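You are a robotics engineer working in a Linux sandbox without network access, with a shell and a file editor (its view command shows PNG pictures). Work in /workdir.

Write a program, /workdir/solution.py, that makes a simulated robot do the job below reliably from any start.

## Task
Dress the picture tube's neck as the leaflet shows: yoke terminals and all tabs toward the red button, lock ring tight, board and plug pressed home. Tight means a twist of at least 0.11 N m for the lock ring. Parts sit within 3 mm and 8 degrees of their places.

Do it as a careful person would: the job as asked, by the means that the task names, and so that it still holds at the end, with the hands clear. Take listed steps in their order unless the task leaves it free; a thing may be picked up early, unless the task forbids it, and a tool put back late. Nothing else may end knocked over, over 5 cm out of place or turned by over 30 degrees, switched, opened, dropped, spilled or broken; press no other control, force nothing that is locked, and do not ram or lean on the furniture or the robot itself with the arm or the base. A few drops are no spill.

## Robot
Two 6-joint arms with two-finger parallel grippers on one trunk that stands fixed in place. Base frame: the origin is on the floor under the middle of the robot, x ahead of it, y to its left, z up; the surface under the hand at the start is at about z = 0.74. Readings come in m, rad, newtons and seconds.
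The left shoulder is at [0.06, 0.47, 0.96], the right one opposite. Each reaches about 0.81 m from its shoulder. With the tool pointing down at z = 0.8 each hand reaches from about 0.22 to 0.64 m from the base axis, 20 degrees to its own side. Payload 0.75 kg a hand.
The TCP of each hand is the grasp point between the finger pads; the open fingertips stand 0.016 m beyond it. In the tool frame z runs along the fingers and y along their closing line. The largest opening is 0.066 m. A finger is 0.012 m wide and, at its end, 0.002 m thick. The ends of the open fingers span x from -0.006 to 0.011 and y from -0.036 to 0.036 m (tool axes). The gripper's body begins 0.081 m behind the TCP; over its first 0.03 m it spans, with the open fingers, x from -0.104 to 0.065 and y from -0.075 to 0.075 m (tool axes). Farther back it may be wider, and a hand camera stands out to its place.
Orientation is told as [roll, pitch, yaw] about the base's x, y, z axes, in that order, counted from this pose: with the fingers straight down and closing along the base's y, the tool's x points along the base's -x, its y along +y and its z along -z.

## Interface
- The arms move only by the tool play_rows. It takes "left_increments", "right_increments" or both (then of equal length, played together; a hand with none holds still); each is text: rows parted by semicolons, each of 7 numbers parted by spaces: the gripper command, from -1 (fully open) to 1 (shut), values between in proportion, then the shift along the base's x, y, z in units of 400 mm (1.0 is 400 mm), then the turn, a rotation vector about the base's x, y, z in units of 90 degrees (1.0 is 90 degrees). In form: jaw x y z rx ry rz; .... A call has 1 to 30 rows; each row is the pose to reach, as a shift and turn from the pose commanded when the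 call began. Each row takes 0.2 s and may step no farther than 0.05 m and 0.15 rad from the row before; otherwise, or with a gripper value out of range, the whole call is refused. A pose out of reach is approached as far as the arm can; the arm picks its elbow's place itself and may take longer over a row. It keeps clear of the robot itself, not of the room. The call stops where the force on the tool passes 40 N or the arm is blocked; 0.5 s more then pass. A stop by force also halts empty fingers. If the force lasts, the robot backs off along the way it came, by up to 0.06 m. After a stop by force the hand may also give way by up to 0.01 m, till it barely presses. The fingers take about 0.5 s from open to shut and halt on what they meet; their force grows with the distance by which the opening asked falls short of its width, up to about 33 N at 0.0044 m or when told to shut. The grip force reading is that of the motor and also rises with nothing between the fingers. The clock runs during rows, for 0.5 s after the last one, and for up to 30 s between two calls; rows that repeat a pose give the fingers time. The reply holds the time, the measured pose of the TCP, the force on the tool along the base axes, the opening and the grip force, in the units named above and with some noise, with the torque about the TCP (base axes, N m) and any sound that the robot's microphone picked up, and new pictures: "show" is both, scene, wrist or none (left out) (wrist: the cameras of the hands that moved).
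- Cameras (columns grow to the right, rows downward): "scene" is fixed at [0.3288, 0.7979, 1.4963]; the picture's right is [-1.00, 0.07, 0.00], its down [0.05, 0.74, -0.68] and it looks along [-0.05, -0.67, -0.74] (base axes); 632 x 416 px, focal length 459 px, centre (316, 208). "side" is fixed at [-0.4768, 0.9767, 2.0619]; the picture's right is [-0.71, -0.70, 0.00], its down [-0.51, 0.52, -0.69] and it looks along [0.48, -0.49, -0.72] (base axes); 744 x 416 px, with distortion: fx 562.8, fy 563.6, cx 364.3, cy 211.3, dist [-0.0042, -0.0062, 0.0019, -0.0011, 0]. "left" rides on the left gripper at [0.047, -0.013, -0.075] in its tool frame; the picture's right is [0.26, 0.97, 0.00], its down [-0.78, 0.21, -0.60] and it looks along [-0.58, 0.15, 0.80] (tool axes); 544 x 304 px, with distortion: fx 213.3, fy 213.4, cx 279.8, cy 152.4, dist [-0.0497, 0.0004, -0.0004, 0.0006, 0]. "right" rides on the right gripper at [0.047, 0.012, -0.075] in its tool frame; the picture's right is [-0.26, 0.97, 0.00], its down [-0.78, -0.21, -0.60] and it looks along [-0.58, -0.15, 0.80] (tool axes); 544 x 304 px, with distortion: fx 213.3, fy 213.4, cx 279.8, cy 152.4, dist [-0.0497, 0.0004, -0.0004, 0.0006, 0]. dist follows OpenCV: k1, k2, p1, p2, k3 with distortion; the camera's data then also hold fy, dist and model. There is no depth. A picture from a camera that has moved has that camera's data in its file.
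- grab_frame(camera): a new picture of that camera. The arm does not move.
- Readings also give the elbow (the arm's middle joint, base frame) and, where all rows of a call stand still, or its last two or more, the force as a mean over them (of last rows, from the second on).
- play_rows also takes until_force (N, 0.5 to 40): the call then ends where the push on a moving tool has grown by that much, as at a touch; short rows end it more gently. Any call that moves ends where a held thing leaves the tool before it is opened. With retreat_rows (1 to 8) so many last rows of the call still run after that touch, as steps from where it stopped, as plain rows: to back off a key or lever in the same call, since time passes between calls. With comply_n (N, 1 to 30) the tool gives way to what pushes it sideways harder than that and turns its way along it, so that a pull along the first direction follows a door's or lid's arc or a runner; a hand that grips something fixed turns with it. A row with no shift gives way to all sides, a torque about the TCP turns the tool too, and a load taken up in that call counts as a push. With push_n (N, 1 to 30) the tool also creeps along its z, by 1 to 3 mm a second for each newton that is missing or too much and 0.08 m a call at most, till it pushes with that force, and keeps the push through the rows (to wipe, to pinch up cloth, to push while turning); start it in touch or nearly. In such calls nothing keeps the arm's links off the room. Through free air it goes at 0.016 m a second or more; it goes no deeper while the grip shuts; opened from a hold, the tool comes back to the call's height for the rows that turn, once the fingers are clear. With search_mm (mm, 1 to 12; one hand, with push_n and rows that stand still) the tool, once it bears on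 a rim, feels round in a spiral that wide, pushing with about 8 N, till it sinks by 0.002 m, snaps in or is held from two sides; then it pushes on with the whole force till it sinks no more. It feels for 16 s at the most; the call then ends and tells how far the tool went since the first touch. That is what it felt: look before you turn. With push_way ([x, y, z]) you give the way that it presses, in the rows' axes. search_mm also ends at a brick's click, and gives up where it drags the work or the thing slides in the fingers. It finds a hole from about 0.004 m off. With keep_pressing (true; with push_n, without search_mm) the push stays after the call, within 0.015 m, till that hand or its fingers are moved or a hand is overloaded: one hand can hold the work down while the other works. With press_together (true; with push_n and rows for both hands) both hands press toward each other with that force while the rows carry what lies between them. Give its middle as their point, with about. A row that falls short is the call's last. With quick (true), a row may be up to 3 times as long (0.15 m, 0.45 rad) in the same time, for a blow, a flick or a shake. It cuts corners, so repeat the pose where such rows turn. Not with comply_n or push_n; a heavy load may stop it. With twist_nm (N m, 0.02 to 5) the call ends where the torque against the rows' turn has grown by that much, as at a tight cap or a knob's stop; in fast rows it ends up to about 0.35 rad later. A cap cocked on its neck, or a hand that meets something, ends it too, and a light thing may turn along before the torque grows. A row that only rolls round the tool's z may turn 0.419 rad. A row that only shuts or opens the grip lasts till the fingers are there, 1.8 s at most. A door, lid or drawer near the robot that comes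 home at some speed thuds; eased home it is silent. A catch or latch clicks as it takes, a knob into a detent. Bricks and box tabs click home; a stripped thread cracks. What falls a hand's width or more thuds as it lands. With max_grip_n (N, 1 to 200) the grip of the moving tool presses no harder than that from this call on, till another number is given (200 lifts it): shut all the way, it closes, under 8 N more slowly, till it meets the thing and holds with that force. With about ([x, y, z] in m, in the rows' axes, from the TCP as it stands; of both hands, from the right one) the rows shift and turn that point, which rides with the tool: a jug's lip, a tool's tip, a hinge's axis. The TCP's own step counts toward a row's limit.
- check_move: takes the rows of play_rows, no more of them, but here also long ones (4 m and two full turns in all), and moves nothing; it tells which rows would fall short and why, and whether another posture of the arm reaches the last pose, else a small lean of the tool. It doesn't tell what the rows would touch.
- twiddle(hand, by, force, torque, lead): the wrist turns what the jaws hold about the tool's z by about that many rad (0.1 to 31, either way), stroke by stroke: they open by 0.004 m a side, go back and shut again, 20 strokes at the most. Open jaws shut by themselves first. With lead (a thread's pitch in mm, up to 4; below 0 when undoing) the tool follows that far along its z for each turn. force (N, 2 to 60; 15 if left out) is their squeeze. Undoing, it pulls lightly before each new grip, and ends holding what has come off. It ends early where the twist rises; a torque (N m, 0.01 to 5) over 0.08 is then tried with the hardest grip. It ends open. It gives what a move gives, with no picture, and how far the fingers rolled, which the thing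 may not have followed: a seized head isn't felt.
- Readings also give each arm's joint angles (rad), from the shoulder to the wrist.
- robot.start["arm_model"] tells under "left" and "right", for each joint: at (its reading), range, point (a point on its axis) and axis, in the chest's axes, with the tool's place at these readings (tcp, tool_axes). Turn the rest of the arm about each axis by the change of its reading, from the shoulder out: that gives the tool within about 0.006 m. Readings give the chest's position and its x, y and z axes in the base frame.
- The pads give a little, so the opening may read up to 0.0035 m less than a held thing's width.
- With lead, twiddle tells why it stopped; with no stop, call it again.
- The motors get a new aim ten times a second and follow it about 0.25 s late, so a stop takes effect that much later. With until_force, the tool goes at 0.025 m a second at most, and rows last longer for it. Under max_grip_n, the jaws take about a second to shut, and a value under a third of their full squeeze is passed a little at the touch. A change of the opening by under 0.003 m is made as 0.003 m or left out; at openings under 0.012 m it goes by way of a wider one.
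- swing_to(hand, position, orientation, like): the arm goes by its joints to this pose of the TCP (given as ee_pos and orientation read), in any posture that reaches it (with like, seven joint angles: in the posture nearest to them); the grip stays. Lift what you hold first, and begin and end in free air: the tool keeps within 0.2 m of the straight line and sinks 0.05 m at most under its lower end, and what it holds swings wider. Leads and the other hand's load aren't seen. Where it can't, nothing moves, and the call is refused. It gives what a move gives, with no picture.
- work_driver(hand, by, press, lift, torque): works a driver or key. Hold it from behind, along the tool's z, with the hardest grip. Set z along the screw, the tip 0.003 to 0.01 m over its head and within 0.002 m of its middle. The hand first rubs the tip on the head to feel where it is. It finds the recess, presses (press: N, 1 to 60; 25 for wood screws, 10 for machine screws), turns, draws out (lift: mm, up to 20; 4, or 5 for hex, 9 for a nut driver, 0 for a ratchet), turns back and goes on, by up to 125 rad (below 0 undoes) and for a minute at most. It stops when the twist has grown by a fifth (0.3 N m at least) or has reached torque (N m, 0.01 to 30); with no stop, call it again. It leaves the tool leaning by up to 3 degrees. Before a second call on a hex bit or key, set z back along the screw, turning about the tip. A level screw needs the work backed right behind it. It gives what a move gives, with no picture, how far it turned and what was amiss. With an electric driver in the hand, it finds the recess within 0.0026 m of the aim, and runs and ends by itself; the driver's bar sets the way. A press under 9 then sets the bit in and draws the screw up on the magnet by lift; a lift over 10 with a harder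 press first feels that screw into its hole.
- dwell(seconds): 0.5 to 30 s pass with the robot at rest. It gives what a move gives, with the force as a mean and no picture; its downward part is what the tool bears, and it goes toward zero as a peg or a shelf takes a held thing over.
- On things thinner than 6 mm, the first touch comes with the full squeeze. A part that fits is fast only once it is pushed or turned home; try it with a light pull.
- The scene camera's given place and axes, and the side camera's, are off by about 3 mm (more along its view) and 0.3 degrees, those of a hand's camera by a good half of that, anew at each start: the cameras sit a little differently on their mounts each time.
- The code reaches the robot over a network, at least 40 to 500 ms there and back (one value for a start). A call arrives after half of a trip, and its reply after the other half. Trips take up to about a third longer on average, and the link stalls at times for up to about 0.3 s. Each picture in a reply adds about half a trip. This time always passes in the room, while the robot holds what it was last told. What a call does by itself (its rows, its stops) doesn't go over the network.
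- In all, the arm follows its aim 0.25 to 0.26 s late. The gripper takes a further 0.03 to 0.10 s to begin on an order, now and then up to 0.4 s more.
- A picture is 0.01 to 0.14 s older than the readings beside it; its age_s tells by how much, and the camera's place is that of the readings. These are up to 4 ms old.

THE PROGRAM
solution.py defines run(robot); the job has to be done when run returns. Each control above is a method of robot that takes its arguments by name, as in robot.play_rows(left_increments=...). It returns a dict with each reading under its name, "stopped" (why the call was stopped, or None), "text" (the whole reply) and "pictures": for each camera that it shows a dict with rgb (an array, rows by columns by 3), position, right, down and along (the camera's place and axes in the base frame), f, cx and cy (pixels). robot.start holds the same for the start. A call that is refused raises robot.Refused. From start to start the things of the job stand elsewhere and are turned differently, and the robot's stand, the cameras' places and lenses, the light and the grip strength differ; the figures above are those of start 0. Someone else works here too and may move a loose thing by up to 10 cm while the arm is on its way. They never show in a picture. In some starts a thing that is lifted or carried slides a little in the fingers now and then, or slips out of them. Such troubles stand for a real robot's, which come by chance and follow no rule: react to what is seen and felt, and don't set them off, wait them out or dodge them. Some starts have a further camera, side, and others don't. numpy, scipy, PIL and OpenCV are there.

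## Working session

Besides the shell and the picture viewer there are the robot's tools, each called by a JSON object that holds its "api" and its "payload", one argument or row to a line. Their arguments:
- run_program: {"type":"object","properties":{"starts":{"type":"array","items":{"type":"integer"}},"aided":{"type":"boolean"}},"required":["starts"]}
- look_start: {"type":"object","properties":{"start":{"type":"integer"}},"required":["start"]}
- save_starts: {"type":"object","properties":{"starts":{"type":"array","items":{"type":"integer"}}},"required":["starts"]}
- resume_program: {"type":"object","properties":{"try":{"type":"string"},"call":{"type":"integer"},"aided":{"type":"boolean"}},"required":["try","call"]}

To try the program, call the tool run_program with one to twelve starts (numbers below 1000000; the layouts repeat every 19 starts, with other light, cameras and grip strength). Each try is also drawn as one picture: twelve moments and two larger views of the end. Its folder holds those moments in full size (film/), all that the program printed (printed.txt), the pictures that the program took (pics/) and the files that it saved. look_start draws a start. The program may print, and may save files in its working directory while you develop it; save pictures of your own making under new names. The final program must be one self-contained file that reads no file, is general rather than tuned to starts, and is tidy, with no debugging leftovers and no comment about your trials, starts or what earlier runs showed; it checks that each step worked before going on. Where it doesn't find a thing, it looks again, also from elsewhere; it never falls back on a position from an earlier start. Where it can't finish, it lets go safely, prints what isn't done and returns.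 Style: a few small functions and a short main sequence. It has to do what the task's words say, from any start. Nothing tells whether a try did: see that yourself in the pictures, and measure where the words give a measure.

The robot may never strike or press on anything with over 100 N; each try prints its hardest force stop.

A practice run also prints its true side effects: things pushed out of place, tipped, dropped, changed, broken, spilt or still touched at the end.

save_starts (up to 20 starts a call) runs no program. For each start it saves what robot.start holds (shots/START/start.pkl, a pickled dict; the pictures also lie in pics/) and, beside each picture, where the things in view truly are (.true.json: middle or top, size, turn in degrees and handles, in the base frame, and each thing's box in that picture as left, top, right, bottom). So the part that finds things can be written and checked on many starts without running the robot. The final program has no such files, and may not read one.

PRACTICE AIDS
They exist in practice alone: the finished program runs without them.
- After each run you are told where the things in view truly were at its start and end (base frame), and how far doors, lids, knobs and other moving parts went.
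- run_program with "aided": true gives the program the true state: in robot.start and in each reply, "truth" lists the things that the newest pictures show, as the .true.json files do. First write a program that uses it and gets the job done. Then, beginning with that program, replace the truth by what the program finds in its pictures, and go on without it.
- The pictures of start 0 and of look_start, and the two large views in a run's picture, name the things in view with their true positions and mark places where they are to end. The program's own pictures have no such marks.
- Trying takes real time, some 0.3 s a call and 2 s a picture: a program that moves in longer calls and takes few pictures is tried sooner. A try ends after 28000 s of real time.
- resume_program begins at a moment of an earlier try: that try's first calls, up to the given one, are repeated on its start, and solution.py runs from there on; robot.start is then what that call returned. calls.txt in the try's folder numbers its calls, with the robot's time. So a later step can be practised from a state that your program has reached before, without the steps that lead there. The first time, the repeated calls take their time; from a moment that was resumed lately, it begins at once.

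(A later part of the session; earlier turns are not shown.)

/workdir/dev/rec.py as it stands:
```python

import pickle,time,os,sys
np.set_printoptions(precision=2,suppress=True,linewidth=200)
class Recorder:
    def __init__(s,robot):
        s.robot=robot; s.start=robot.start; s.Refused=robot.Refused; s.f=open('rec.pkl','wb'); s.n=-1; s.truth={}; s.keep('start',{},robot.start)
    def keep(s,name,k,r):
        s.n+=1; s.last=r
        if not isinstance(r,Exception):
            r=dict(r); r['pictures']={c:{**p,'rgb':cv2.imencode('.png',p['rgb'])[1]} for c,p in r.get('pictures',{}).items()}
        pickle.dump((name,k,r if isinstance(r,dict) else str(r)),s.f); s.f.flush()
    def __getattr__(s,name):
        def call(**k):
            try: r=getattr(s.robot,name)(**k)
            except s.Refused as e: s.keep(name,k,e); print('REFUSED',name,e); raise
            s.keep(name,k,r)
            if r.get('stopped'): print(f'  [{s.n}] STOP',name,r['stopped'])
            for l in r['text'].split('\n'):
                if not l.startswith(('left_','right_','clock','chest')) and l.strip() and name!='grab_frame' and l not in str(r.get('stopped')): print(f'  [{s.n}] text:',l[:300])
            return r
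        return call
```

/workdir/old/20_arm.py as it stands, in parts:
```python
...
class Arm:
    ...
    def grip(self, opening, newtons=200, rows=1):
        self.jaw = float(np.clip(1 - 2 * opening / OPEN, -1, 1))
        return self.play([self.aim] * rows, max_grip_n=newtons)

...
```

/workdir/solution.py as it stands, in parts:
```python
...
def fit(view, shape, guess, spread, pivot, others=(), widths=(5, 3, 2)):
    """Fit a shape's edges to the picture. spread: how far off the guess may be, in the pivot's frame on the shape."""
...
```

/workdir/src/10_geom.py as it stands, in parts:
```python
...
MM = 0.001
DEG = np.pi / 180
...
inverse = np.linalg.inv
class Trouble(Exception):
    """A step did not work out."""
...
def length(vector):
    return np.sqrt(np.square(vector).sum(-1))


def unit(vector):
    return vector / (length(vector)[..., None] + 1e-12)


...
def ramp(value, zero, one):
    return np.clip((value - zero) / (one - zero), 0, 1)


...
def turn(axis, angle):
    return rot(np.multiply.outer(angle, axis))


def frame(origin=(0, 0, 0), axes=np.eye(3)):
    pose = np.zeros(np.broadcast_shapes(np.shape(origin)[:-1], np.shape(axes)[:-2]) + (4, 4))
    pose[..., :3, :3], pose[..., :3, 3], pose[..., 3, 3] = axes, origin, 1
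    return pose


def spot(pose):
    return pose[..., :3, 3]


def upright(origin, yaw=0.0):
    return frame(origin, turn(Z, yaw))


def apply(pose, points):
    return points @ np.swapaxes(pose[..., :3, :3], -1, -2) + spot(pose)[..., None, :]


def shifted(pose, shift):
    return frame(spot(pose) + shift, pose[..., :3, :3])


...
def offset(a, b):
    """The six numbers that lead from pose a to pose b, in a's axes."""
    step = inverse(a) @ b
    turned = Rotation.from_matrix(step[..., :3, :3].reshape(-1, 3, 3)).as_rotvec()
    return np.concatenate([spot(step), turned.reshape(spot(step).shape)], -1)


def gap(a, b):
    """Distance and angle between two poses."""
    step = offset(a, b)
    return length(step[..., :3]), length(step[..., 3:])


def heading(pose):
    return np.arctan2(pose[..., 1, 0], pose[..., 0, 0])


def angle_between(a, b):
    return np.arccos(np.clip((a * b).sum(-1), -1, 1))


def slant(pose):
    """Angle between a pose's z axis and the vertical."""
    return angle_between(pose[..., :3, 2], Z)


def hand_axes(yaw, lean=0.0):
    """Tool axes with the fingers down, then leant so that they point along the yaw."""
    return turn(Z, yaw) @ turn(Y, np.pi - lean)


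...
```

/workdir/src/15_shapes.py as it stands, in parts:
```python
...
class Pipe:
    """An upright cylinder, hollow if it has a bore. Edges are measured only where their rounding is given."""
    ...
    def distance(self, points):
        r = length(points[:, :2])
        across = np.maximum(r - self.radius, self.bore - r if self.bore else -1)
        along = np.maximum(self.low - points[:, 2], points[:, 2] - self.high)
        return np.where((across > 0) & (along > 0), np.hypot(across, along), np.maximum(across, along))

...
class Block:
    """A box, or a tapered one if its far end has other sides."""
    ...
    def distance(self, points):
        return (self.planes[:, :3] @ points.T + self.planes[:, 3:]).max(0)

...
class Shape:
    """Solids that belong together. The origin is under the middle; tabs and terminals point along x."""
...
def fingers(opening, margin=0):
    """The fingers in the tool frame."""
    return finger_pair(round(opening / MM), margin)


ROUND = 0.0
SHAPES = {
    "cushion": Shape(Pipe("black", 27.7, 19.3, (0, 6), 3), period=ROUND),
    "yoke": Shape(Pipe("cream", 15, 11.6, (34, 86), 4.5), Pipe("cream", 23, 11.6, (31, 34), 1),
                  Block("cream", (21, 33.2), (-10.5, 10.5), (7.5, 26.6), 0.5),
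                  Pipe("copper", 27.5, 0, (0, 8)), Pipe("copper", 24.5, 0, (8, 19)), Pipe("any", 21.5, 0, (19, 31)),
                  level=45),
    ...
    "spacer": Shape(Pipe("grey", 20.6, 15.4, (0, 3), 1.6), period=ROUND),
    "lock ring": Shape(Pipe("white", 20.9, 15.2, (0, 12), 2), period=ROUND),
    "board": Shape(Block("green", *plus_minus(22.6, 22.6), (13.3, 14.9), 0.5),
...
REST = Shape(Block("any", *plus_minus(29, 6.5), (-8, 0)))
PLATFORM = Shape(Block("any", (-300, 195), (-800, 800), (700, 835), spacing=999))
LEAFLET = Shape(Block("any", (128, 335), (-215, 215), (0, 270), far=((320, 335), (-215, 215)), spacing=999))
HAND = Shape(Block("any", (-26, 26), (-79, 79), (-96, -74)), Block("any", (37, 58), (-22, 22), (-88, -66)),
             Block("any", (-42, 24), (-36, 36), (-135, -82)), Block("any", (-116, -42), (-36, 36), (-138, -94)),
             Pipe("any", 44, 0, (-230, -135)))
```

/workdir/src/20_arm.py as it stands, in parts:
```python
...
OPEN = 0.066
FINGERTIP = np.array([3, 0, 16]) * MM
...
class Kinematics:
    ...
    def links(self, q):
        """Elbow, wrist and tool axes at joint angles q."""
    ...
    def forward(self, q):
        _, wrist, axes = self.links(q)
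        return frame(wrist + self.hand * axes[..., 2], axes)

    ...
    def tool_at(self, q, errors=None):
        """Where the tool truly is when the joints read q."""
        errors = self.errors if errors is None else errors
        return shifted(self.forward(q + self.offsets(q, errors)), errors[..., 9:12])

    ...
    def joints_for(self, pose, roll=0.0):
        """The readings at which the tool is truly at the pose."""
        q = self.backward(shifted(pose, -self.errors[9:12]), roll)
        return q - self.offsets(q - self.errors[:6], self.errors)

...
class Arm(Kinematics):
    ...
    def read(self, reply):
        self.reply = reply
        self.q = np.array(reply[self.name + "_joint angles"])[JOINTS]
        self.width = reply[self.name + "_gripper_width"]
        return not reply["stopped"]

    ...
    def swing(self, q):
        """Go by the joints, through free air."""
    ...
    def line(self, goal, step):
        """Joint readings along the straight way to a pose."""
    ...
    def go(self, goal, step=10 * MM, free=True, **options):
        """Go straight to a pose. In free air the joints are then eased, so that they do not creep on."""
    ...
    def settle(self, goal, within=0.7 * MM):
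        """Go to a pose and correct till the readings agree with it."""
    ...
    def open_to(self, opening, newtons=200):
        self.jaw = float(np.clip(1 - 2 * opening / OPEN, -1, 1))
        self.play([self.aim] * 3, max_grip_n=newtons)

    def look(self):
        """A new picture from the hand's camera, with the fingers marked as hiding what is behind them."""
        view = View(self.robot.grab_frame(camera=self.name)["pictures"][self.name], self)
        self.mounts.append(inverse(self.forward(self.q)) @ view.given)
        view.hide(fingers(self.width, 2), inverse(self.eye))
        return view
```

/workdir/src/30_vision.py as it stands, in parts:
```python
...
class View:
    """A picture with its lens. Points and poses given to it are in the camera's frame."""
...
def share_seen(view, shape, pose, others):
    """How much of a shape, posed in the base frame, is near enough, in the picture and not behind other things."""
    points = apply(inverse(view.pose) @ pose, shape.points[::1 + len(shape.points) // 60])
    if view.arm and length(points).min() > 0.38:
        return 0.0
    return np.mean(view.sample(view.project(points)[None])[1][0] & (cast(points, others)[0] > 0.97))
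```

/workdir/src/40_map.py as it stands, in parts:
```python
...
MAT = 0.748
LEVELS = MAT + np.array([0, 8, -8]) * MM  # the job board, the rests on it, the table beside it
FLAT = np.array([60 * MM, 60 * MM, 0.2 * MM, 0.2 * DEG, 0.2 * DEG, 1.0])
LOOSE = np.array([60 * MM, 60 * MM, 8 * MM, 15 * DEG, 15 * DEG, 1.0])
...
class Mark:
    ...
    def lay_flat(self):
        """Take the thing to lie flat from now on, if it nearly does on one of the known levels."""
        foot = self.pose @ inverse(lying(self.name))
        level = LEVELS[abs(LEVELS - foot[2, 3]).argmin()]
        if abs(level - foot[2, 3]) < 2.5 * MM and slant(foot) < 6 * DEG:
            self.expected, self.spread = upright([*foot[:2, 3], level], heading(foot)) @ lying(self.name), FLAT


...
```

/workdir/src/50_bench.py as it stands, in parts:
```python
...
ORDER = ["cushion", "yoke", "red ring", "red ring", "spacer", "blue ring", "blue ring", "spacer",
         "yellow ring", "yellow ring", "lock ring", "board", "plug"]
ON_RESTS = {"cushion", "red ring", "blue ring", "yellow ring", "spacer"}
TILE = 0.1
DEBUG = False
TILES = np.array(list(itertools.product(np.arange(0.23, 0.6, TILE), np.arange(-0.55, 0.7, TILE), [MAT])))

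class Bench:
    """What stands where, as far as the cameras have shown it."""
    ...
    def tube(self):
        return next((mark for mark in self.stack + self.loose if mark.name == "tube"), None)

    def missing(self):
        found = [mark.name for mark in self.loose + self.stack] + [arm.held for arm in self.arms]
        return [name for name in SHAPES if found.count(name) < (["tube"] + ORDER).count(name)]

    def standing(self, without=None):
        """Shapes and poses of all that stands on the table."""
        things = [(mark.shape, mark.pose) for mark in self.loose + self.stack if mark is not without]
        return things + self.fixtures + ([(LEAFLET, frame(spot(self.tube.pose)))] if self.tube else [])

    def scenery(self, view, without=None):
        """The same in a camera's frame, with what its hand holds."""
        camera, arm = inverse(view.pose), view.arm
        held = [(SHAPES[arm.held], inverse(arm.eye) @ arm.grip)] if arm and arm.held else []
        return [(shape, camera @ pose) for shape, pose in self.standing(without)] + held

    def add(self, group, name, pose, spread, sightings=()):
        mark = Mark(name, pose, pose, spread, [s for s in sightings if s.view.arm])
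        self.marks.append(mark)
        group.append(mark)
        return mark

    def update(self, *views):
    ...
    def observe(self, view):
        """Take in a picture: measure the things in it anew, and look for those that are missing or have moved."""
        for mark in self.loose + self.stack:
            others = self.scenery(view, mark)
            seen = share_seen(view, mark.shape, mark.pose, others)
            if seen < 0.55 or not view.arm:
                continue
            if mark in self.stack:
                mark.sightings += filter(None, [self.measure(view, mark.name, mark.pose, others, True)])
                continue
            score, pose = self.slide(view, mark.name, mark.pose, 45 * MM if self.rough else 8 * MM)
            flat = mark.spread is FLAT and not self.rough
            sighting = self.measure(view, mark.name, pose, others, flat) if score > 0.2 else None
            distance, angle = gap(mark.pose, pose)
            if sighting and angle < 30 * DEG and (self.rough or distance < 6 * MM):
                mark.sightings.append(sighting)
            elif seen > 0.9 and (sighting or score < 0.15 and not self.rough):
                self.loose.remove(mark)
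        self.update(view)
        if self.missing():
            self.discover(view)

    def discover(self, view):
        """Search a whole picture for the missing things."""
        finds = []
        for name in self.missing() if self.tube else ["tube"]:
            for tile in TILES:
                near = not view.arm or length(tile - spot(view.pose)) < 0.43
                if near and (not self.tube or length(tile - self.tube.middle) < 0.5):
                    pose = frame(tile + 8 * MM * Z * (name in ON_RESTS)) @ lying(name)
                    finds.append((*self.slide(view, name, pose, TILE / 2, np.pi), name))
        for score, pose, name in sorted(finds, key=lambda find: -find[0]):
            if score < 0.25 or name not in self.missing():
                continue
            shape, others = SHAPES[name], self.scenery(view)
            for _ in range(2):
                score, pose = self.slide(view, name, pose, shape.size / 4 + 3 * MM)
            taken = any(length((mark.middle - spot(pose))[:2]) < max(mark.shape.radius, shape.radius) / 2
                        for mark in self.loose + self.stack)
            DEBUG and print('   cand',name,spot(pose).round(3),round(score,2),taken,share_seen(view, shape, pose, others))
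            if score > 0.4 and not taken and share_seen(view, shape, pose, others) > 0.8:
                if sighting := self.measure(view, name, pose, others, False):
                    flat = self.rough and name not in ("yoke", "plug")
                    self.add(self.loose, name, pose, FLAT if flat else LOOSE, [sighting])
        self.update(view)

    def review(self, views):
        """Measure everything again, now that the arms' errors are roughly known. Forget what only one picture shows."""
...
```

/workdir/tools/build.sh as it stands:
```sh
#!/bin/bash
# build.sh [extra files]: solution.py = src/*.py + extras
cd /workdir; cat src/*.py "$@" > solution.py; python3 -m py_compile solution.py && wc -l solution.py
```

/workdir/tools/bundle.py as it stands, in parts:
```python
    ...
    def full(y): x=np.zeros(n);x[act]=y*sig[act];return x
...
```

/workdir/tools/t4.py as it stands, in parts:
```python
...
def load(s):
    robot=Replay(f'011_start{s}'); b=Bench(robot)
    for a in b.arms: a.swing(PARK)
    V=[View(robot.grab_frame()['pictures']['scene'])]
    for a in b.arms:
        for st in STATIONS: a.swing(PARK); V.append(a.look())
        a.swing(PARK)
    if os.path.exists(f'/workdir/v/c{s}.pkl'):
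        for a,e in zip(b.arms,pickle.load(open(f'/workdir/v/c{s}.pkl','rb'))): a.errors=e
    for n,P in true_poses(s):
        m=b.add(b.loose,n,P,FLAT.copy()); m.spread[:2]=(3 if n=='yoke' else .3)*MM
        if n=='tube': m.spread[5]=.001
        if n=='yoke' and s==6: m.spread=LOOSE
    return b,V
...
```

View /workdir/v/a.png

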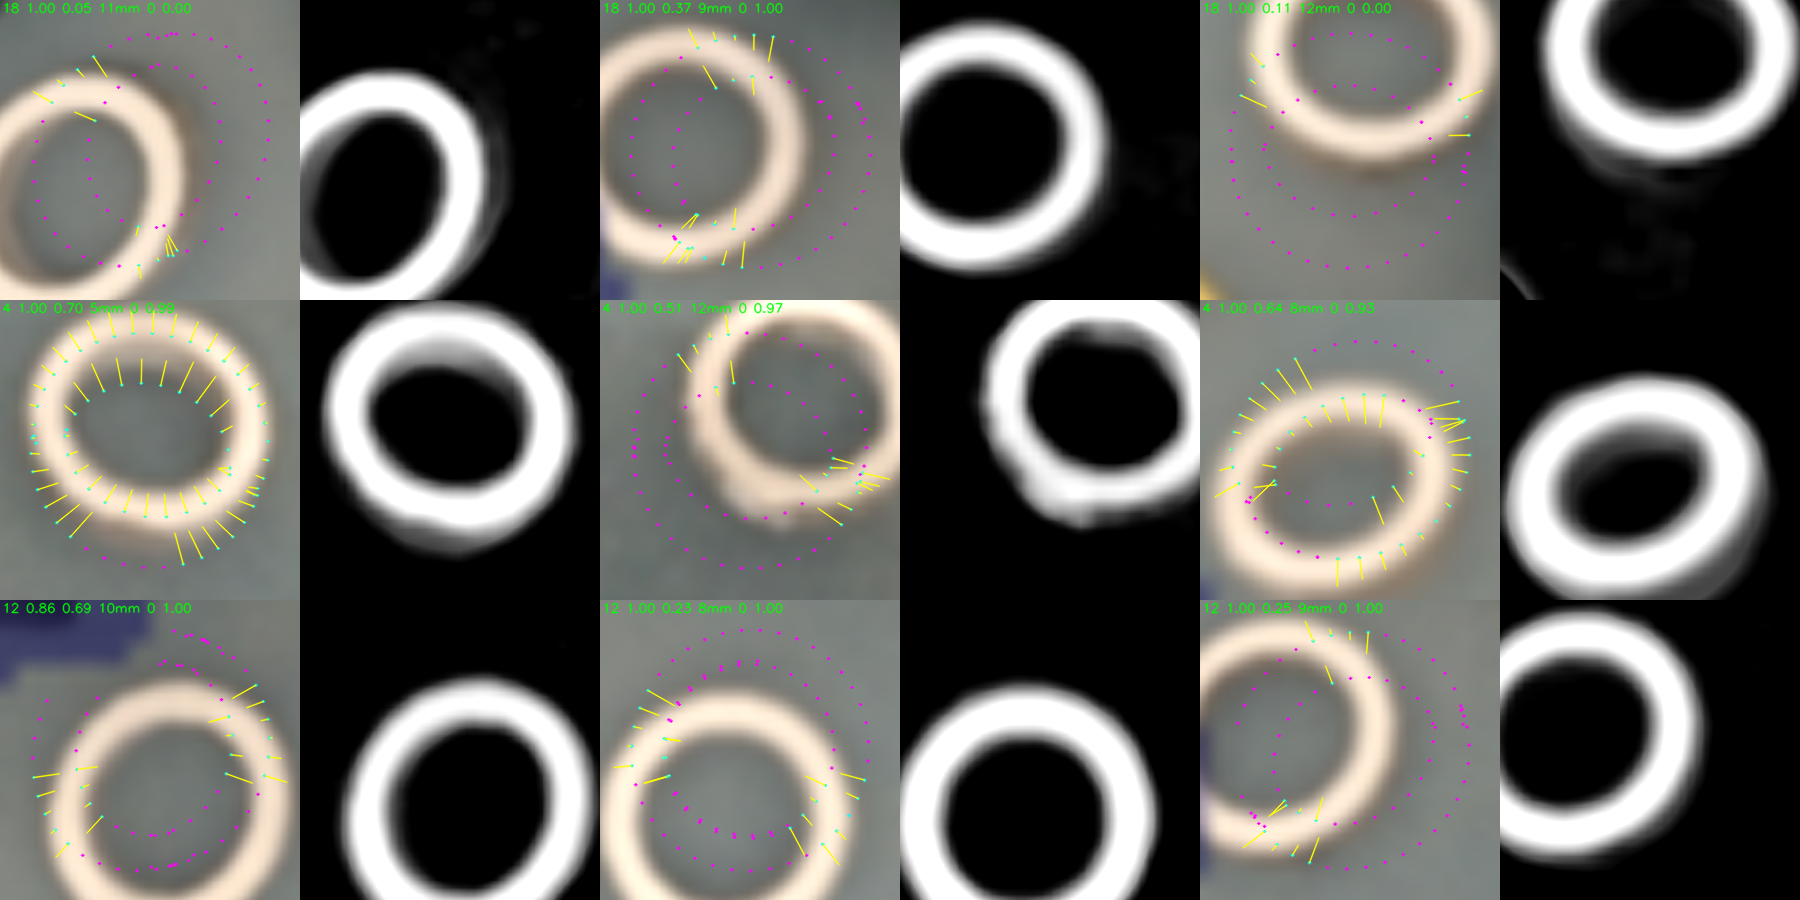

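```bash
cd /workdir; python3 - <<'EOF'
p='/workdir/src/15_shapes.py'; s=open(p).read()
s=s.replace('''Shape(Pipe("white", 20.9, 15.2, (0, 12), 2), period=ROUND)''','''Shape(Pipe("white", 20.8, 15.3, (10.5, 12), 1), Pipe("any", 20.8, 15.3, (0, 10.5)), period=ROUND)''')
s=s.replace('''LEAFLET = Shape(Block("any", (128, 335), (-215, 215), (0, 270), far=((320, 335), (-215, 215)), spacing=999))
''','''LEAFLET = Shape(Block("any", (128, 335), (-215, 215), (0, 270), far=((320, 335), (-215, 215)), spacing=999))
JOB_BOARD = Shape(Block("any", (-200, 330), (-360, 360), (-20, 0), spacing=999))
''')
open(p,'w').write(s)
p='/workdir/src/50_bench.py'; s=open(p).read()
s=s.replace("            DEBUG and print('   cand',name,spot(pose).round(3),round(score,2),taken,share_seen(view, shape, pose, others))\n","").replace('DEBUG = False\n','')
s=s.replace('''                self.loose.remove(mark)
''','''                self.loose.remove(mark)
                print("   lost", mark.name, round(score, 2), gap(mark.pose, pose))  # dev
''').replace('''                    self.add(self.loose, name, pose, FLAT if flat else LOOSE, [sighting])
''','''                    self.add(self.loose, name, pose, FLAT if flat else LOOSE, [sighting])
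                    self.rough or print("   found", name, round(score, 2), spot(pose) * 1e3, heading(pose) / DEG)  # dev
''')
s=s.replace('''        for mark in self.loose + self.stack:
            others = self.scenery(view, mark)
''','''        for mark in self.loose + self.stack:
            others = self.scenery(view, mark)
''').replace('''        self.update(view)
        if self.missing():
            self.discover(view)
''','''        self.update(view)
        if self.missing():
            self.discover(view)
        return view
''')
open(p,'w').write(s)
p='/workdir/src/40_map.py'; s=open(p).read()
s=s.replace('''        level = LEVELS[abs(LEVELS - foot[2, 3]).argmin()]
        if abs(level - foot[2, 3]) < 2.5 * MM and slant(foot) < 6 * DEG:''','''        level = LEVELS[abs(LEVELS - foot[2, 3]).argmin()]
        if abs(level - foot[2, 3]) < 3.5 * MM and slant(foot) < 6 * DEG:''')
open(p,'w').write(s)
EOF
cat > src/55_ways.py <<'EOF'


# ---------------------------------------------------------------- ways through the room

PARK = np.array([-0.1, -0.39, 1.8, 0, 1.73, 0])
# Where the left hand goes to see the table from a safe height: x, y, yaw and lean. The right hand mirrors it.
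STATIONS = [(0.32, 0.42, 0, -20), (0.40, 0.40, -70, -15), (0.30, 0.30, 40, -15), (0.36, 0.24, -30, -25),
            (0.42, 0.28, -120, -5), (0.33, 0.14, -60, 0), (0.29, 0.15, 10, -10), (0.28, 0.05, -10, 0)]


def clearance(bench, arm, q, opening, without=None):
    """The least room that the arm, its fingers and what they hold have at any of these joint readings."""
    tool, (elbow, wrist, _) = arm.tool_at(q), arm.links(q)
    tips = apply(tool, fingers(opening).points)
    groups = [(apply(tool, HAND.points), 5 * MM), (np.linspace(elbow, wrist, 8), 45 * MM), (tips, 0)]
    if arm.held and arm.held != without:
        groups.append((apply(tool @ arm.grip, SHAPES[arm.held].points), 0))
    points = np.concatenate([group.reshape(-1, 3) for group, _ in groups])
    margins = np.concatenate([np.full(group.size // 3, margin) for group, margin in groups])
    floor = points[:, 2] - LEVELS.min()
    if bench.tube:
        floor = np.minimum(floor, JOB_BOARD.distance(frame(spot(bench.tube.pose)), points))
    least = (floor - margins + 3 * MM * (margins == 0)).min()
    for shape, pose in bench.standing(without):
        near = length(points - spot(pose)) < shape.size + 0.08
        if near.any():
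            least = min(least, (shape.distance(pose, points[near]) - margins[near]).min())
    return least


def stretch(arm, a, b):
    """Joint readings, close together, from a to b."""
    return np.linspace(a, b, 3 + int(abs(b - a) @ [0.6, 0.6, 0.5, 0.2, 0.2, 0.12] / 0.025))


def route(bench, arm, goal):
    """Joint readings by way of which the arm gets to its goal with room to spare, or None."""
    def detours(q):
        return [q - np.array([0, rise, 0, 0, 0, 0]) for rise in (0, 0.15, 0.3, 0.5)] + [np.r_[q[0], PARK[1:3], q[3:]]]

    @functools.cache
    def clear(a, b):
        path = stretch(arm, np.array(a), np.array(b))
        ends = min(clearance(bench, arm, path[[0, -1]], arm.width) - 4 * MM, 22 * MM)
        return clearance(bench, arm, path[1:-1], arm.width) > ends and ends > floor

    floor = min(clearance(bench, arm, np.array([arm.q, goal]), arm.width) - 5 * MM, 18 * MM)
    routes = [np.array([arm.q, a, b, goal]) for a in detours(arm.q) for b in detours(goal)]
    for stops in sorted(routes, key=lambda stops: abs(np.diff(stops, axis=0)).sum()):
        if arm.room(stops[1:]).min() > -0.02 and all(clear(tuple(a), tuple(b)) for a, b in itertools.pairwise(stops)):
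            return stops[1:]
    return None


def swing_along(arm, goal):
    """Swing to the goal, in shorter parts where the tool would stray far from the straight line."""
    if abs(goal - arm.q).max() < 0.03:
        return
    path = spot(arm.forward(stretch(arm, arm.q, goal)))
    straight = np.linspace(path[0], path[-1], len(path))
    if length(path - straight).max() > 0.13 or path[:, 2].min() < straight[:, 2].min() - 0.025:
        swing_along(arm, (arm.q + goal) / 2)
        swing_along(arm, goal)
    elif not arm.swing(goal):
        raise Trouble(f"the {arm.name} arm was stopped: {arm.reply['stopped']}")


def travel(bench, arm, goal):
    """Take an arm to these joint readings, with the other one out of the way."""
    for other in bench.arms:
        if other is not arm and abs(other.q - PARK).max() > 0.1 and goal is not PARK:
            travel(bench, other, PARK)
    stops = route(bench, arm, goal)
    if stops is None:
        raise Trouble(f"the {arm.name} arm finds no free way")
    for stop in stops:
        swing_along(arm, stop)


def awkwardness(arm, q):
    """A cost for joint readings: high near the limits and near a straight wrist, endless past them."""
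    room, bend = arm.room(q), abs(q[..., 4])
    return np.where((room > 0.03) & (bend > 0.15), ramp(room, 0.2, 0) ** 2 + ramp(bend, 0.45, 0.15) ** 2, np.inf)


def cheapest(costs, good, tries=400):
    """Index of the lowest cost that passes a test, or None."""
    for flat in np.argsort(costs, axis=None)[:tries]:
        index = np.unravel_index(flat, costs.shape)
        if np.isfinite(costs[index]) and good(index):
            return index
    return None


def inspect(bench, arm, point, distance, toward, slope=45 * DEG):
    """Look at a point from a distance, as nearly as can be from the side given by a heading and at a slope."""
    yaws, leans = np.meshgrid(np.arange(0, 360, 15) * DEG, np.arange(-36, 50, 12) * DEG)
    sight = unit(np.array([-0.27, 0, 1]))
    axes = hand_axes(yaws, leans)
    poses = frame(point - axes @ (spot(arm.eye) + distance * sight), axes)
    q = arm.joints_for(poses)
    wanted = -turn(Z, toward) @ turn(Y, np.pi / 2 - slope) @ Z
    costs = 3 * angle_between(axes @ sight, wanted) ** 2 + awkwardness(arm, q)
    best = cheapest(costs, lambda i: clearance(bench, arm, q[i], arm.width) > 18 * MM)
    if best is not None:
        travel(bench, arm, q[best])
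        return bench.observe(arm.look())
    return None


def survey(bench):
    """Look over the whole table, first with the fixed camera and then with each hand's."""
    for arm in bench.arms:
        travel(bench, arm, PARK)
    bench.observe(View(bench.robot.grab_frame(camera="scene")["pictures"]["scene"]))
    views = []
    for arm in bench.arms:
        for x, y, yaw, lean in STATIONS:
            pose = frame((x, -arm.side * y, 0.99), hand_axes(-arm.side * yaw * DEG, lean * DEG))
            swing_along(arm, arm.joints_for(pose))
            views.append(bench.observe(arm.look()))
        swing_along(arm, PARK)
    bench.review(views)
    if bench.missing():
        for view in views:
            bench.discover(view)
        bench.review(views)
    if not bench.tube:
        raise Trouble("the picture tube is not to be seen")
    bench.stack.append(bench.loose.pop(bench.loose.index(bench.tube)))
    bench.fixtures += [(REST, upright(spot(mark.pose), heading(bench.tube.pose)))
                       for mark in bench.loose if mark.name in ON_RESTS]
EOF
cat > src/60_hold.py <<'EOF'


# ---------------------------------------------------------------- taking hold of things

@dataclass
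class Grasp:
    """A tool pose in a part's frame, the part's width between the fingers, and how much it is disliked."""
    tool: np.ndarray
    width: float
    cost: float

    @property
    def opening(self):
        return min(self.width + 14 * MM, OPEN)


def pinch(yaw, lean, lowest):
    """The tool pose that pinches round a part's axis, with the lowest corner of the fingertips at a height."""
    axes = hand_axes(yaw, lean)
    corner = FINGERTIP + 5 * MM * X * np.sign(lean)
    contact = FINGERTIP + 5 * MM * X * np.clip(lean / (40 * DEG), -1, 1) - max(SHALLOW, 0) * Z
    origin = -axes @ contact
    origin[2] = lowest - (axes @ corner)[2]
    return frame(origin, axes)


SHALLOW = 0
SQUEEZE = {"cushion": 8}
LEANS = np.arange(-48, 49, 8) * DEG
YAWS = np.arange(0, 360, 15) * DEG


def grasps(name, on_rest):
    """All the ways to hold a part."""
    def cost(lean):
        return (lean / (45 * DEG) - 0.2) ** 2

    if name == "plug":
        return [Grasp(frame(8 * MM * Z, hand_axes(yaw, lean)) @ frame(-FINGERTIP + depth * Z), 20 * MM, 0.2 - 40 * depth)
                for yaw in (0, np.pi) for lean in np.arange(-120, 121, 7.5) * DEG for depth in (2 * MM, 4.5 * MM)]
    if name == "board":
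        return [Grasp(pinch(yaw * DEG, lean, 16 * MM), width * MM, cost(lean))
                for yaw, width in ((0, 20), (90, 12), (180, 20), (270, 12)) for lean in LEANS]
    if name == "yoke":
        return [Grasp(frame(74 * MM * Z, hand_axes(yaw, lean)) @ frame(-FINGERTIP + 8 * MM * Z), 30 * MM, cost(lean))
                for yaw in YAWS for lean in LEANS]
    lowest = -2 * MM if on_rest else 3 * MM if name == "lock ring" else -0.5 * MM
    return [Grasp(pinch(yaw, lean, lowest), 2 * SHAPES[name].solids[0].radius, cost(lean))
            for yaw in YAWS for lean in LEANS if SHAPES[name].period == ROUND or abs(np.sin(yaw)) < 0.88]


def ways(arm, tools, rise=None):
    """Costs and joint readings for coming to tool poses: straight down from rise above, or else along the fingers."""
    back = -45 * MM * tools[..., :3, 2] if rise is None else rise * Z
    inner = arm.joints_for(tools)
    q = np.stack([arm.joints_for(shifted(tools, back * share), inner[..., 3]) for share in (1, 0.5)] + [inner], -2)
    steady = abs(np.diff(q, axis=-2)).max((-1, -2)) < 0.6
    return np.where(steady, awkwardness(arm, q).max(-1), np.inf), q


def passable(bench, arm, q, grasp, without=None):
    """Whether the fingers get in and out along a way, and can close at its end."""
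    return clearance(bench, arm, q, grasp.opening, without) > 1.5 * MM and \
        clearance(bench, arm, q[-1], (grasp.width + grasp.opening) / 2, without) > 1.5 * MM


def spins(name, seat):
    """The poses that are as good as a seat, given the part's symmetry."""
    return seat @ upright(0 * Z, np.arange(0, 2 * np.pi - 1e-6, SHAPES[name].period or 15 * DEG))


def neck_rise(bench, name, seat):
    """How far above its seat a part is clear of all that stands on the tube."""
    top = max(mark.pose[2, 3] + mark.shape.height for mark in bench.stack)
    return top + 12 * MM - seat[2, 3] - SHAPES[name].points[:, 2].min()


def seating_costs(bench, arm, name, seat, options):
    """For each grasp, the cost of bringing the part down onto its seat."""
    tools = spins(name, seat)[:, None] @ np.array([grasp.tool for grasp in options])
    costs, q = ways(arm, shifted(tools, 3 * MM * Z), neck_rise(bench, name, seat))
    known = {}

    def free(spin, i):
        key = (q[spin, i, -1] / 0.01).round().tobytes()
        if key not in known:
            known[key] = clearance(bench, arm, q[spin, i], options[i].width + 8 * MM) > 0
        return known[key]

    best = [cheapest(costs[:, i], lambda spin: free(*spin, i)) for i in range(len(options))]
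    return np.array([np.inf if spin is None else costs[spin[0], i] for i, spin in enumerate(best)])


def best_grasp(bench, mark, poses, options, extra, arms):
    """The cheapest way to take a part lying at one of these poses: its cost, arm, pose, grasp and joint readings."""
    tools = poses[:, None] @ np.array([grasp.tool for grasp in options])
    costs, q = map(np.array, zip(*(ways(arm, tools) for arm in arms)))
    costs = costs + extra + [grasp.cost for grasp in options]
    best = cheapest(costs, lambda i: passable(bench, arms[i[0]], q[i], options[i[2]], mark))
    return best and (costs[best], arms[best[0]], poses[best[1]], options[best[2]], q[best])


def feel_grip(bench, arm):
    """Look how the part sits in the fingers now."""
    view, name = arm.look(), arm.held
    guess = inverse(arm.eye) @ arm.grip
    pivot = inverse(arm.grip) @ frame(FINGERTIP - 4 * MM * Z)
    others = bench.scenery(view)[:-1]
    sighting = fit(view, SHAPES[name], guess, [2 * MM, MM, 2 * MM, 2 * DEG, 6 * DEG, 4 * DEG], pivot, others, (9, 5, 3, 2))
    print("   grip", sighting and (round(sighting.share, 2), offset(guess @ pivot, sighting.pose @ pivot) * [1e3, 1e3, 1e3, 57, 57, 57]), arm.width)  # dev
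    if not sighting or sighting.share < 0.4:
        raise Trouble(f"the {name} is not seen in the fingers")
    arm.grip = arm.eye @ sighting.pose
    bench.observe(view)
    return view.pose @ sighting.pose


def take(bench, arm, mark, grasp, q):
    """Pick a part up, after two close looks at it."""
    arm.open_to(grasp.opening)
    travel(bench, arm, q[0])
    first = mark.pose
    mark.spread = LOOSE
    for back in (20 * MM, 0):
        count = len(mark.sightings)
        bench.observe(arm.look())
        if mark not in bench.loose or len(mark.sightings) == count:
            raise Trouble(f"the {mark.name} is not where it was")
        print("   mark", offset(first, mark.pose) * [1e3, 1e3, 1e3, 57, 57, 57], mark.spread is FLAT, mark.sightings[-1].share)  # dev
        arm.settle(mark.pose @ grasp.tool @ frame(-back * Z))
    arm.grip = inverse(arm.pose) @ mark.pose
    arm.open_to(0, SQUEEZE.get(mark.name, 200))
    print("   width", arm.width, grasp.width, arm.reply[arm.name + "_gripper_force"])  # dev
    if not -8 * MM < arm.width - grasp.width < 4 * MM:
        arm.open_to(grasp.opening)
        arm.go(arm.pose @ frame(-45 * MM * Z))
        raise Trouble(f"the fingers did not close on the {mark.name}")
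    bench.loose.remove(mark)
    arm.held, arm.grip = mark.name, shifted(arm.grip, -arm.grip[1, 3] * Y * (mark.name != "yoke"))
    arm.go(shifted(arm.pose @ frame(-30 * MM * Z), 15 * MM * Z), 5 * MM)
    feel_grip(bench, arm)
EOF
cat > src/65_seat.py <<'EOF'


# ---------------------------------------------------------------- putting things on the neck

SEATED = np.array([0.5 * MM, 0.5 * MM, 5 * MM, 4 * DEG, 4 * DEG, 0.5])


def seat_for(bench, name):
    """Where the next part belongs: on the neck's axis, turned like the tube, on top of those before it."""
    heights = {"board": 174 * MM, "plug": 199 * MM}
    below = sum(34 * MM if mark.name == "yoke" else mark.shape.height for mark in bench.stack[1:])
    return bench.tube.pose @ frame(heights.get(name, 68 * MM + below) * Z)


def line_up(bench, arm, target):
    """Bring the held part to a pose that is worked out anew after each look."""
    for attempt in range(4):
        arm.settle(target() @ inverse(arm.grip), 0.6 * MM)
        miss = offset(target(), feel_grip(bench, arm))
        print("   miss", miss * [1e3, 1e3, 1e3, 57, 57, 57])  # dev
        if length(miss[:2]) < (0.6 + 0.2 * attempt) * MM and abs(miss[2]) < 1.5 * MM and length(miss[3:]) < 2 * DEG:
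            return


def thread_on(bench, arm):
    """Lower the held ring or yoke over the neck and let go of it on its seat."""
    name = arm.held
    seat = seat_for(bench, name)
    rise = neck_rise(bench, name, seat)
    costs, q = ways(arm, spins(name, seat) @ inverse(arm.grip), rise)
    best = cheapest(costs, lambda i: clearance(bench, arm, q[i][:2], arm.width, name) > 0 and
                    clearance(bench, arm, arm.joints_for(shifted(arm.tool_at(q[i][2]), 4 * MM * Z), q[i][2, 3]), arm.width + 8 * MM, name) > 0)
    if best is None:
        raise Trouble(f"the {name} cannot be brought to its seat as it is held")
    spin = inverse(seat) @ spins(name, seat)[best]
    travel(bench, arm, q[best][0])
    feel_grip(bench, arm)

    def above(height):
        return shifted(seat_for(bench, name) @ spin, height * Z)

    line_up(bench, arm, lambda: above(rise - 6 * MM))
    if name not in ("cushion", "yoke"):
        mouth = bench.stack[2].pose[2, 3] + SHAPES["yoke"].height - seat[2, 3]
        line_up(bench, arm, lambda: above(mouth + 3 * MM))
        arm.go(above(mouth - 7 * MM) @ inverse(arm.grip), 2 * MM)
        print("   in", offset(above(mouth - 7 * MM), feel_grip(bench, arm)) * [1e3, 1e3, 1e3, 57, 57, 57], arm.reply[arm.name + "_force"])  # dev
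    tips = apply(inverse(arm.grip), fingers(arm.width).points)[:, 2].min()
    end = above(max(MM - tips, 0.5 * MM))
    arm.go(end @ inverse(arm.grip), 4 * MM)
    print("   down", offset(end, feel_grip(bench, arm)) * [1e3, 1e3, 1e3, 57, 57, 57], tips, arm.reply[arm.name + "_force"])  # dev
    arm.open_to(min(arm.width + 10 * MM, OPEN))
    arm.held = None
    mark = bench.add(bench.stack, name, above(0), SEATED)
    arm.go(shifted(arm.pose, (rise - 3 * MM) * Z))
    for side in (0.6,):
        inspect(bench, arm, spot(mark.pose), 0.17, heading(seat) + arm.side * side)
    print("   seated", offset(above(0), mark.pose) * [1e3, 1e3, 1e3, 57, 57, 57], [s.share for s in mark.sightings])  # dev


def fit_part(bench, name):
    seat = seat_for(bench, name)
    plans = []
    for mark in (mark for mark in bench.loose if mark.name == name):
        options = grasps(name, mark.pose[2, 3] > MAT + 4 * MM)
        extra = np.array([seating_costs(bench, arm, name, seat, options) for arm in bench.arms])[:, None]
        plan = best_grasp(bench, mark, mark.pose[None], options, extra, bench.arms)
        plans += [(*plan, mark)] if plan else []
    cost, arm, _, grasp, q, mark = min(plans, key=lambda plan: plan[0])
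    print(name, arm.name, "cost", cost, "lean", 180 - slant(grasp.tool) / DEG, grasp.tool[2, 0] < 0, q[-1], time.process_time(), arm.reply["clock"])  # dev
    take(bench, arm, mark, grasp, q)
    thread_on(bench, arm)
EOF
cat > dev/r1.py <<'EOF'

def run(robot):
    robot=Recorder(robot); bench=Bench(robot); survey(bench)
    print('survey',time.process_time(),bench.missing(),spot(bench.tube.pose)*1e3)
    for arm in bench.arms:
        for side,slope in((.2,30),(1.2,55),(2,35)):
            inspect(bench,arm,spot(bench.tube.pose)+.13*Z,.2,np.pi+arm.side*side,slope*DEG)
        print(arm.errors*1e3)
    for name in ORDER[:10]: fit_part(bench,name)
EOF
tools/build.sh dev/rec.py dev/r1.py; cat > tools/p1.py <<'EOF'
from t4 import *
for s in map(int,sys.argv[1:]):
    b,V=load(s); b.stack.append(b.loose.pop(0)); b.fixtures+=[(REST,upright(spot(m.pose),np.pi)) for m in b.loose if m.name in ON_RESTS]
    print('start',s,spot(b.tube.pose))
    for name in ORDER[:-1]:
        t0=time.time(); seat=seat_for(b,name); plans=[]
        for mark in [m for m in b.loose if m.name==name]:
            options=grasps(name,mark.pose[2,3]>MAT+4*MM)
            extra=np.array([seating_costs(b,arm,name,seat,options) for arm in b.arms])[:,None]
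            plan=best_grasp(b,mark,mark.pose[None],options,extra,b.arms); plans+=[(*plan,mark)] if plan else []
        if plans:
            cost,arm,_,g,q,mark=min(plans,key=lambda p:p[0]); print(f'  {name:12s}{arm.name:6s}{cost:.2f} lean {(180-slant(g.tool)/DEG)*np.sign(-g.tool[2,0]):.0f}',spot(mark.pose)[:2],q[-1],f'{time.time()-t0:.1f}s')
        else: print('  ',name,'no plan',np.isfinite(extra).sum((1,2)),time.time()-t0)
        b.loose.remove(mark); b.add(b.stack,name,seat,SEATED)
EOF
cd tools; python3 p1.py 9 0 > /tmp/a.txt 2>&1 & python3 p1.py 12 4 > /tmp/b.txt 2>&1; wait; cat /tmp/a.txt /tmp/b.txt
```

```text
1273 solution.py
start 9 [0.38 0.   0.75]
   cushion no plan [72 72] 1.8926405906677246
  yoke        left  0.02 lean 16 [0.37 0.17] [ 0.81  0.62  1.46 -0.08  1.35  2.84] 0.9s
  red ring    right 0.00 lean 8 [ 0.37 -0.31] [ 0.45  0.35  2.21  0.09  0.45 -0.48] 2.3s
  red ring    left  0.01 lean 8 [0.29 0.24] [ 0.74  0.4   2.11  0.13  0.78 -2.68] 1.2s
  spacer      left  0.00 lean 8 [0.37 0.32] [ 0.39  0.44  2.04  0.19  0.78 -2.3 ] 2.2s
  blue ring   right 0.01 lean 8 [ 0.29 -0.23] [ 0.86  0.31  2.29 -0.2   0.43  0.7 ] 2.5s
  blue ring   left  0.11 lean 16 [0.29 0.32] [ 0.75  0.22  2.51 -0.72  0.38  1.77] 1.3s
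  spacer      right 0.00 lean 8 [ 0.29 -0.16] [ 0.88  0.49  1.93  0.17  0.78 -2.19] 1.2s
  yellow ring right 0.00 lean 8 [ 0.37 -0.23] [ 0.64  0.43  2.06  0.03  0.51 -0.24] 2.6s
  yellow ring right 0.02 lean 8 [ 0.29 -0.31] [ 0.57  0.3   2.31  0.11  0.65 -2.74] 1.3s
  lock ring   left  0.00 lean 8 [ 0.26 -0.05] [ 1.14  0.99  0.95  0.17  1.26 -1.76] 1.2s
  board       right 0.01 lean 8 [ 0.45 -0.21] [ 0.62  0.71  1.45 -0.11  1.09  2.47] 0.3s
start 0 [0.42 0.15 0.75]
  cushion     left  0.47 lean 40 [0.33 0.31] [ 0.19  0.58  2.    0.61  1.11 -2.66] 1.2s
  yoke        left  0.00 lean 8 [0.47 0.37] [ 0.3   0.47  1.71 -0.15  1.06  2.27] 1.0s
  red ring    left  0.00 lean 8 [0.33 0.39] [ 0.37  0.25  2.4  -0.32  0.45  1.38] 2.0s
  red ring    right 0.82 lean 48 [ 0.42 -0.16] [ 0.66  0.56  2.19 -0.19 -0.43  0.15] 1.0s
  spacer      left  0.00 lean 8 [0.42 0.46] [-0.01  0.47  1.97  0.07  0.82 -2.74] 2.5s
  blue ring   left  0.00 lean 8 [0.33 0.46] [-0.02  0.3   2.31  0.08  0.66 -2.77] 2.1s
  blue ring   left  0.02 lean 16 [ 0.33 -0.08] [ 1.15  1.01  0.91 -0.14  0.96  0.37] 1.1s
  spacer      left  0.00 lean 8 [ 0.33 -0.01] [ 1.02  1.    0.92  0.1   1.3  -2.2 ] 1.3s
  yellow ring left  0.22 lean 24 [ 0.42 -0.08] [ 1.    1.09  0.79  0.01  0.85 -0.11] 2.3s
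   yellow ring no plan [194   3] 1.1699352264404297
  lock ring   left  0.00 lean 8 [0.44 0.01] [ 0.87  1.02  0.89  0.04  1.11 -0.53] 1.4s
  board       left  1.18 lean 40 [ 0.51 -0.03] [ 1.02  1.19  0.66 -0.72  1.01  1.27] 0.2s
start 12 [ 0.38 -0.1   0.75]
  cushion     left  0.47 lean 40 [0.29 0.06] [ 0.75  0.71  1.67  0.96  0.99 -2.17] 1.3s
  yoke        right 0.26 lean 32 [0.43 0.1 ] [ 0.94  1.01  0.78  0.19  0.84 -0.31] 1.2s
  red ring    right 0.00 lean 8 [ 0.37 -0.41] [ 0.14  0.39  2.12  0.12  0.79 -2.82] 2.2s
  red ring    left  0.27 lean 32 [0.29 0.14] [ 0.85  0.8   1.42  0.26  1.47 -2.85] 1.1s
  spacer      right 0.00 lean 8 [ 0.29 -0.26] [ 0.64  0.34  2.22  0.25  0.68 -2.17] 2.7s
  blue ring   right 0.00 lean 8 [ 0.29 -0.33] [ 0.44  0.27  2.35  0.19  0.66 -2.58] 2.4s
   blue ring no plan [ 25 191] 1.2687714099884033
  spacer      left  0.26 lean 32 [0.37 0.21] [ 0.43  0.68  1.66  0.57  1.19 -2.43] 1.4s
  yellow ring right 0.00 lean 8 [ 0.29 -0.41] [ 0.28  0.22  2.45 -0.08  0.63  2.72] 2.5s
  yellow ring right 0.00 lean 8 [ 0.37 -0.33] [ 0.34  0.43  2.05  0.15  0.82 -2.64] 1.3s
  lock ring   right 0.00 lean 8 [ 0.35 -0.24] [ 0.7   0.41  2.1  -0.15  0.57  0.87] 1.5s
  board       right 0.00 lean 8 [ 0.43 -0.3 ] [ 0.43  0.46  1.94 -0.05  0.65  0.39] 0.2s
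start 4 [0.38 0.2  0.75]
  cushion     left  0.47 lean 40 [0.29 0.36] [ 0.07  0.48  2.23  0.56  1.01 -2.79] 1.3s
  yoke        left  0.00 lean 8 [0.42 0.42] [ 0.1   0.25  2.07  0.13  0.73 -1.09] 1.2s
  red ring    left  0.00 lean 8 [0.29 0.44] [ 0.19  0.2   2.49 -0.11  0.57  2.84] 2.1s
  red ring    left  0.19 lean 24 [ 0.37 -0.11] [ 1.1   1.08  0.82 -0.05  0.82  0.02] 1.1s
  spacer      left  0.00 lean 8 [0.37 0.52] [-0.06  0.35  2.2  -0.2   0.68  2.38] 2.8s
  blue ring   left  0.00 lean 8 [0.29 0.52] [-0.24  0.2   2.49  0.1   0.56 -2.75] 2.3s
  blue ring   left  0.00 lean 8 [ 0.29 -0.03] [ 1.12  1.    0.93  0.1   1.27 -2.1 ] 1.2s
  spacer      left  0.00 lean 8 [0.29 0.04] [ 1.06  0.78  1.37  0.08  1.08 -2.44] 1.5s
  yellow ring left  0.00 lean 8 [ 0.37 -0.03] [ 1.04  1.01  0.91 -0.07  1.08  0.23] 2.5s
  yellow ring left  0.17 lean 24 [ 0.29 -0.11] [ 1.1   1.07  0.84  0.37  1.03 -1.2 ] 1.3s
  lock ring   left  0.00 lean 8 [0.37 0.04] [ 0.92  0.92  1.09  0.09  1.21 -2.31] 1.5s
  board       left  0.00 lean 8 [0.44 0.01] [ 0.9   1.02  0.85 -0.04  1.12  0.03] 0.2s
```

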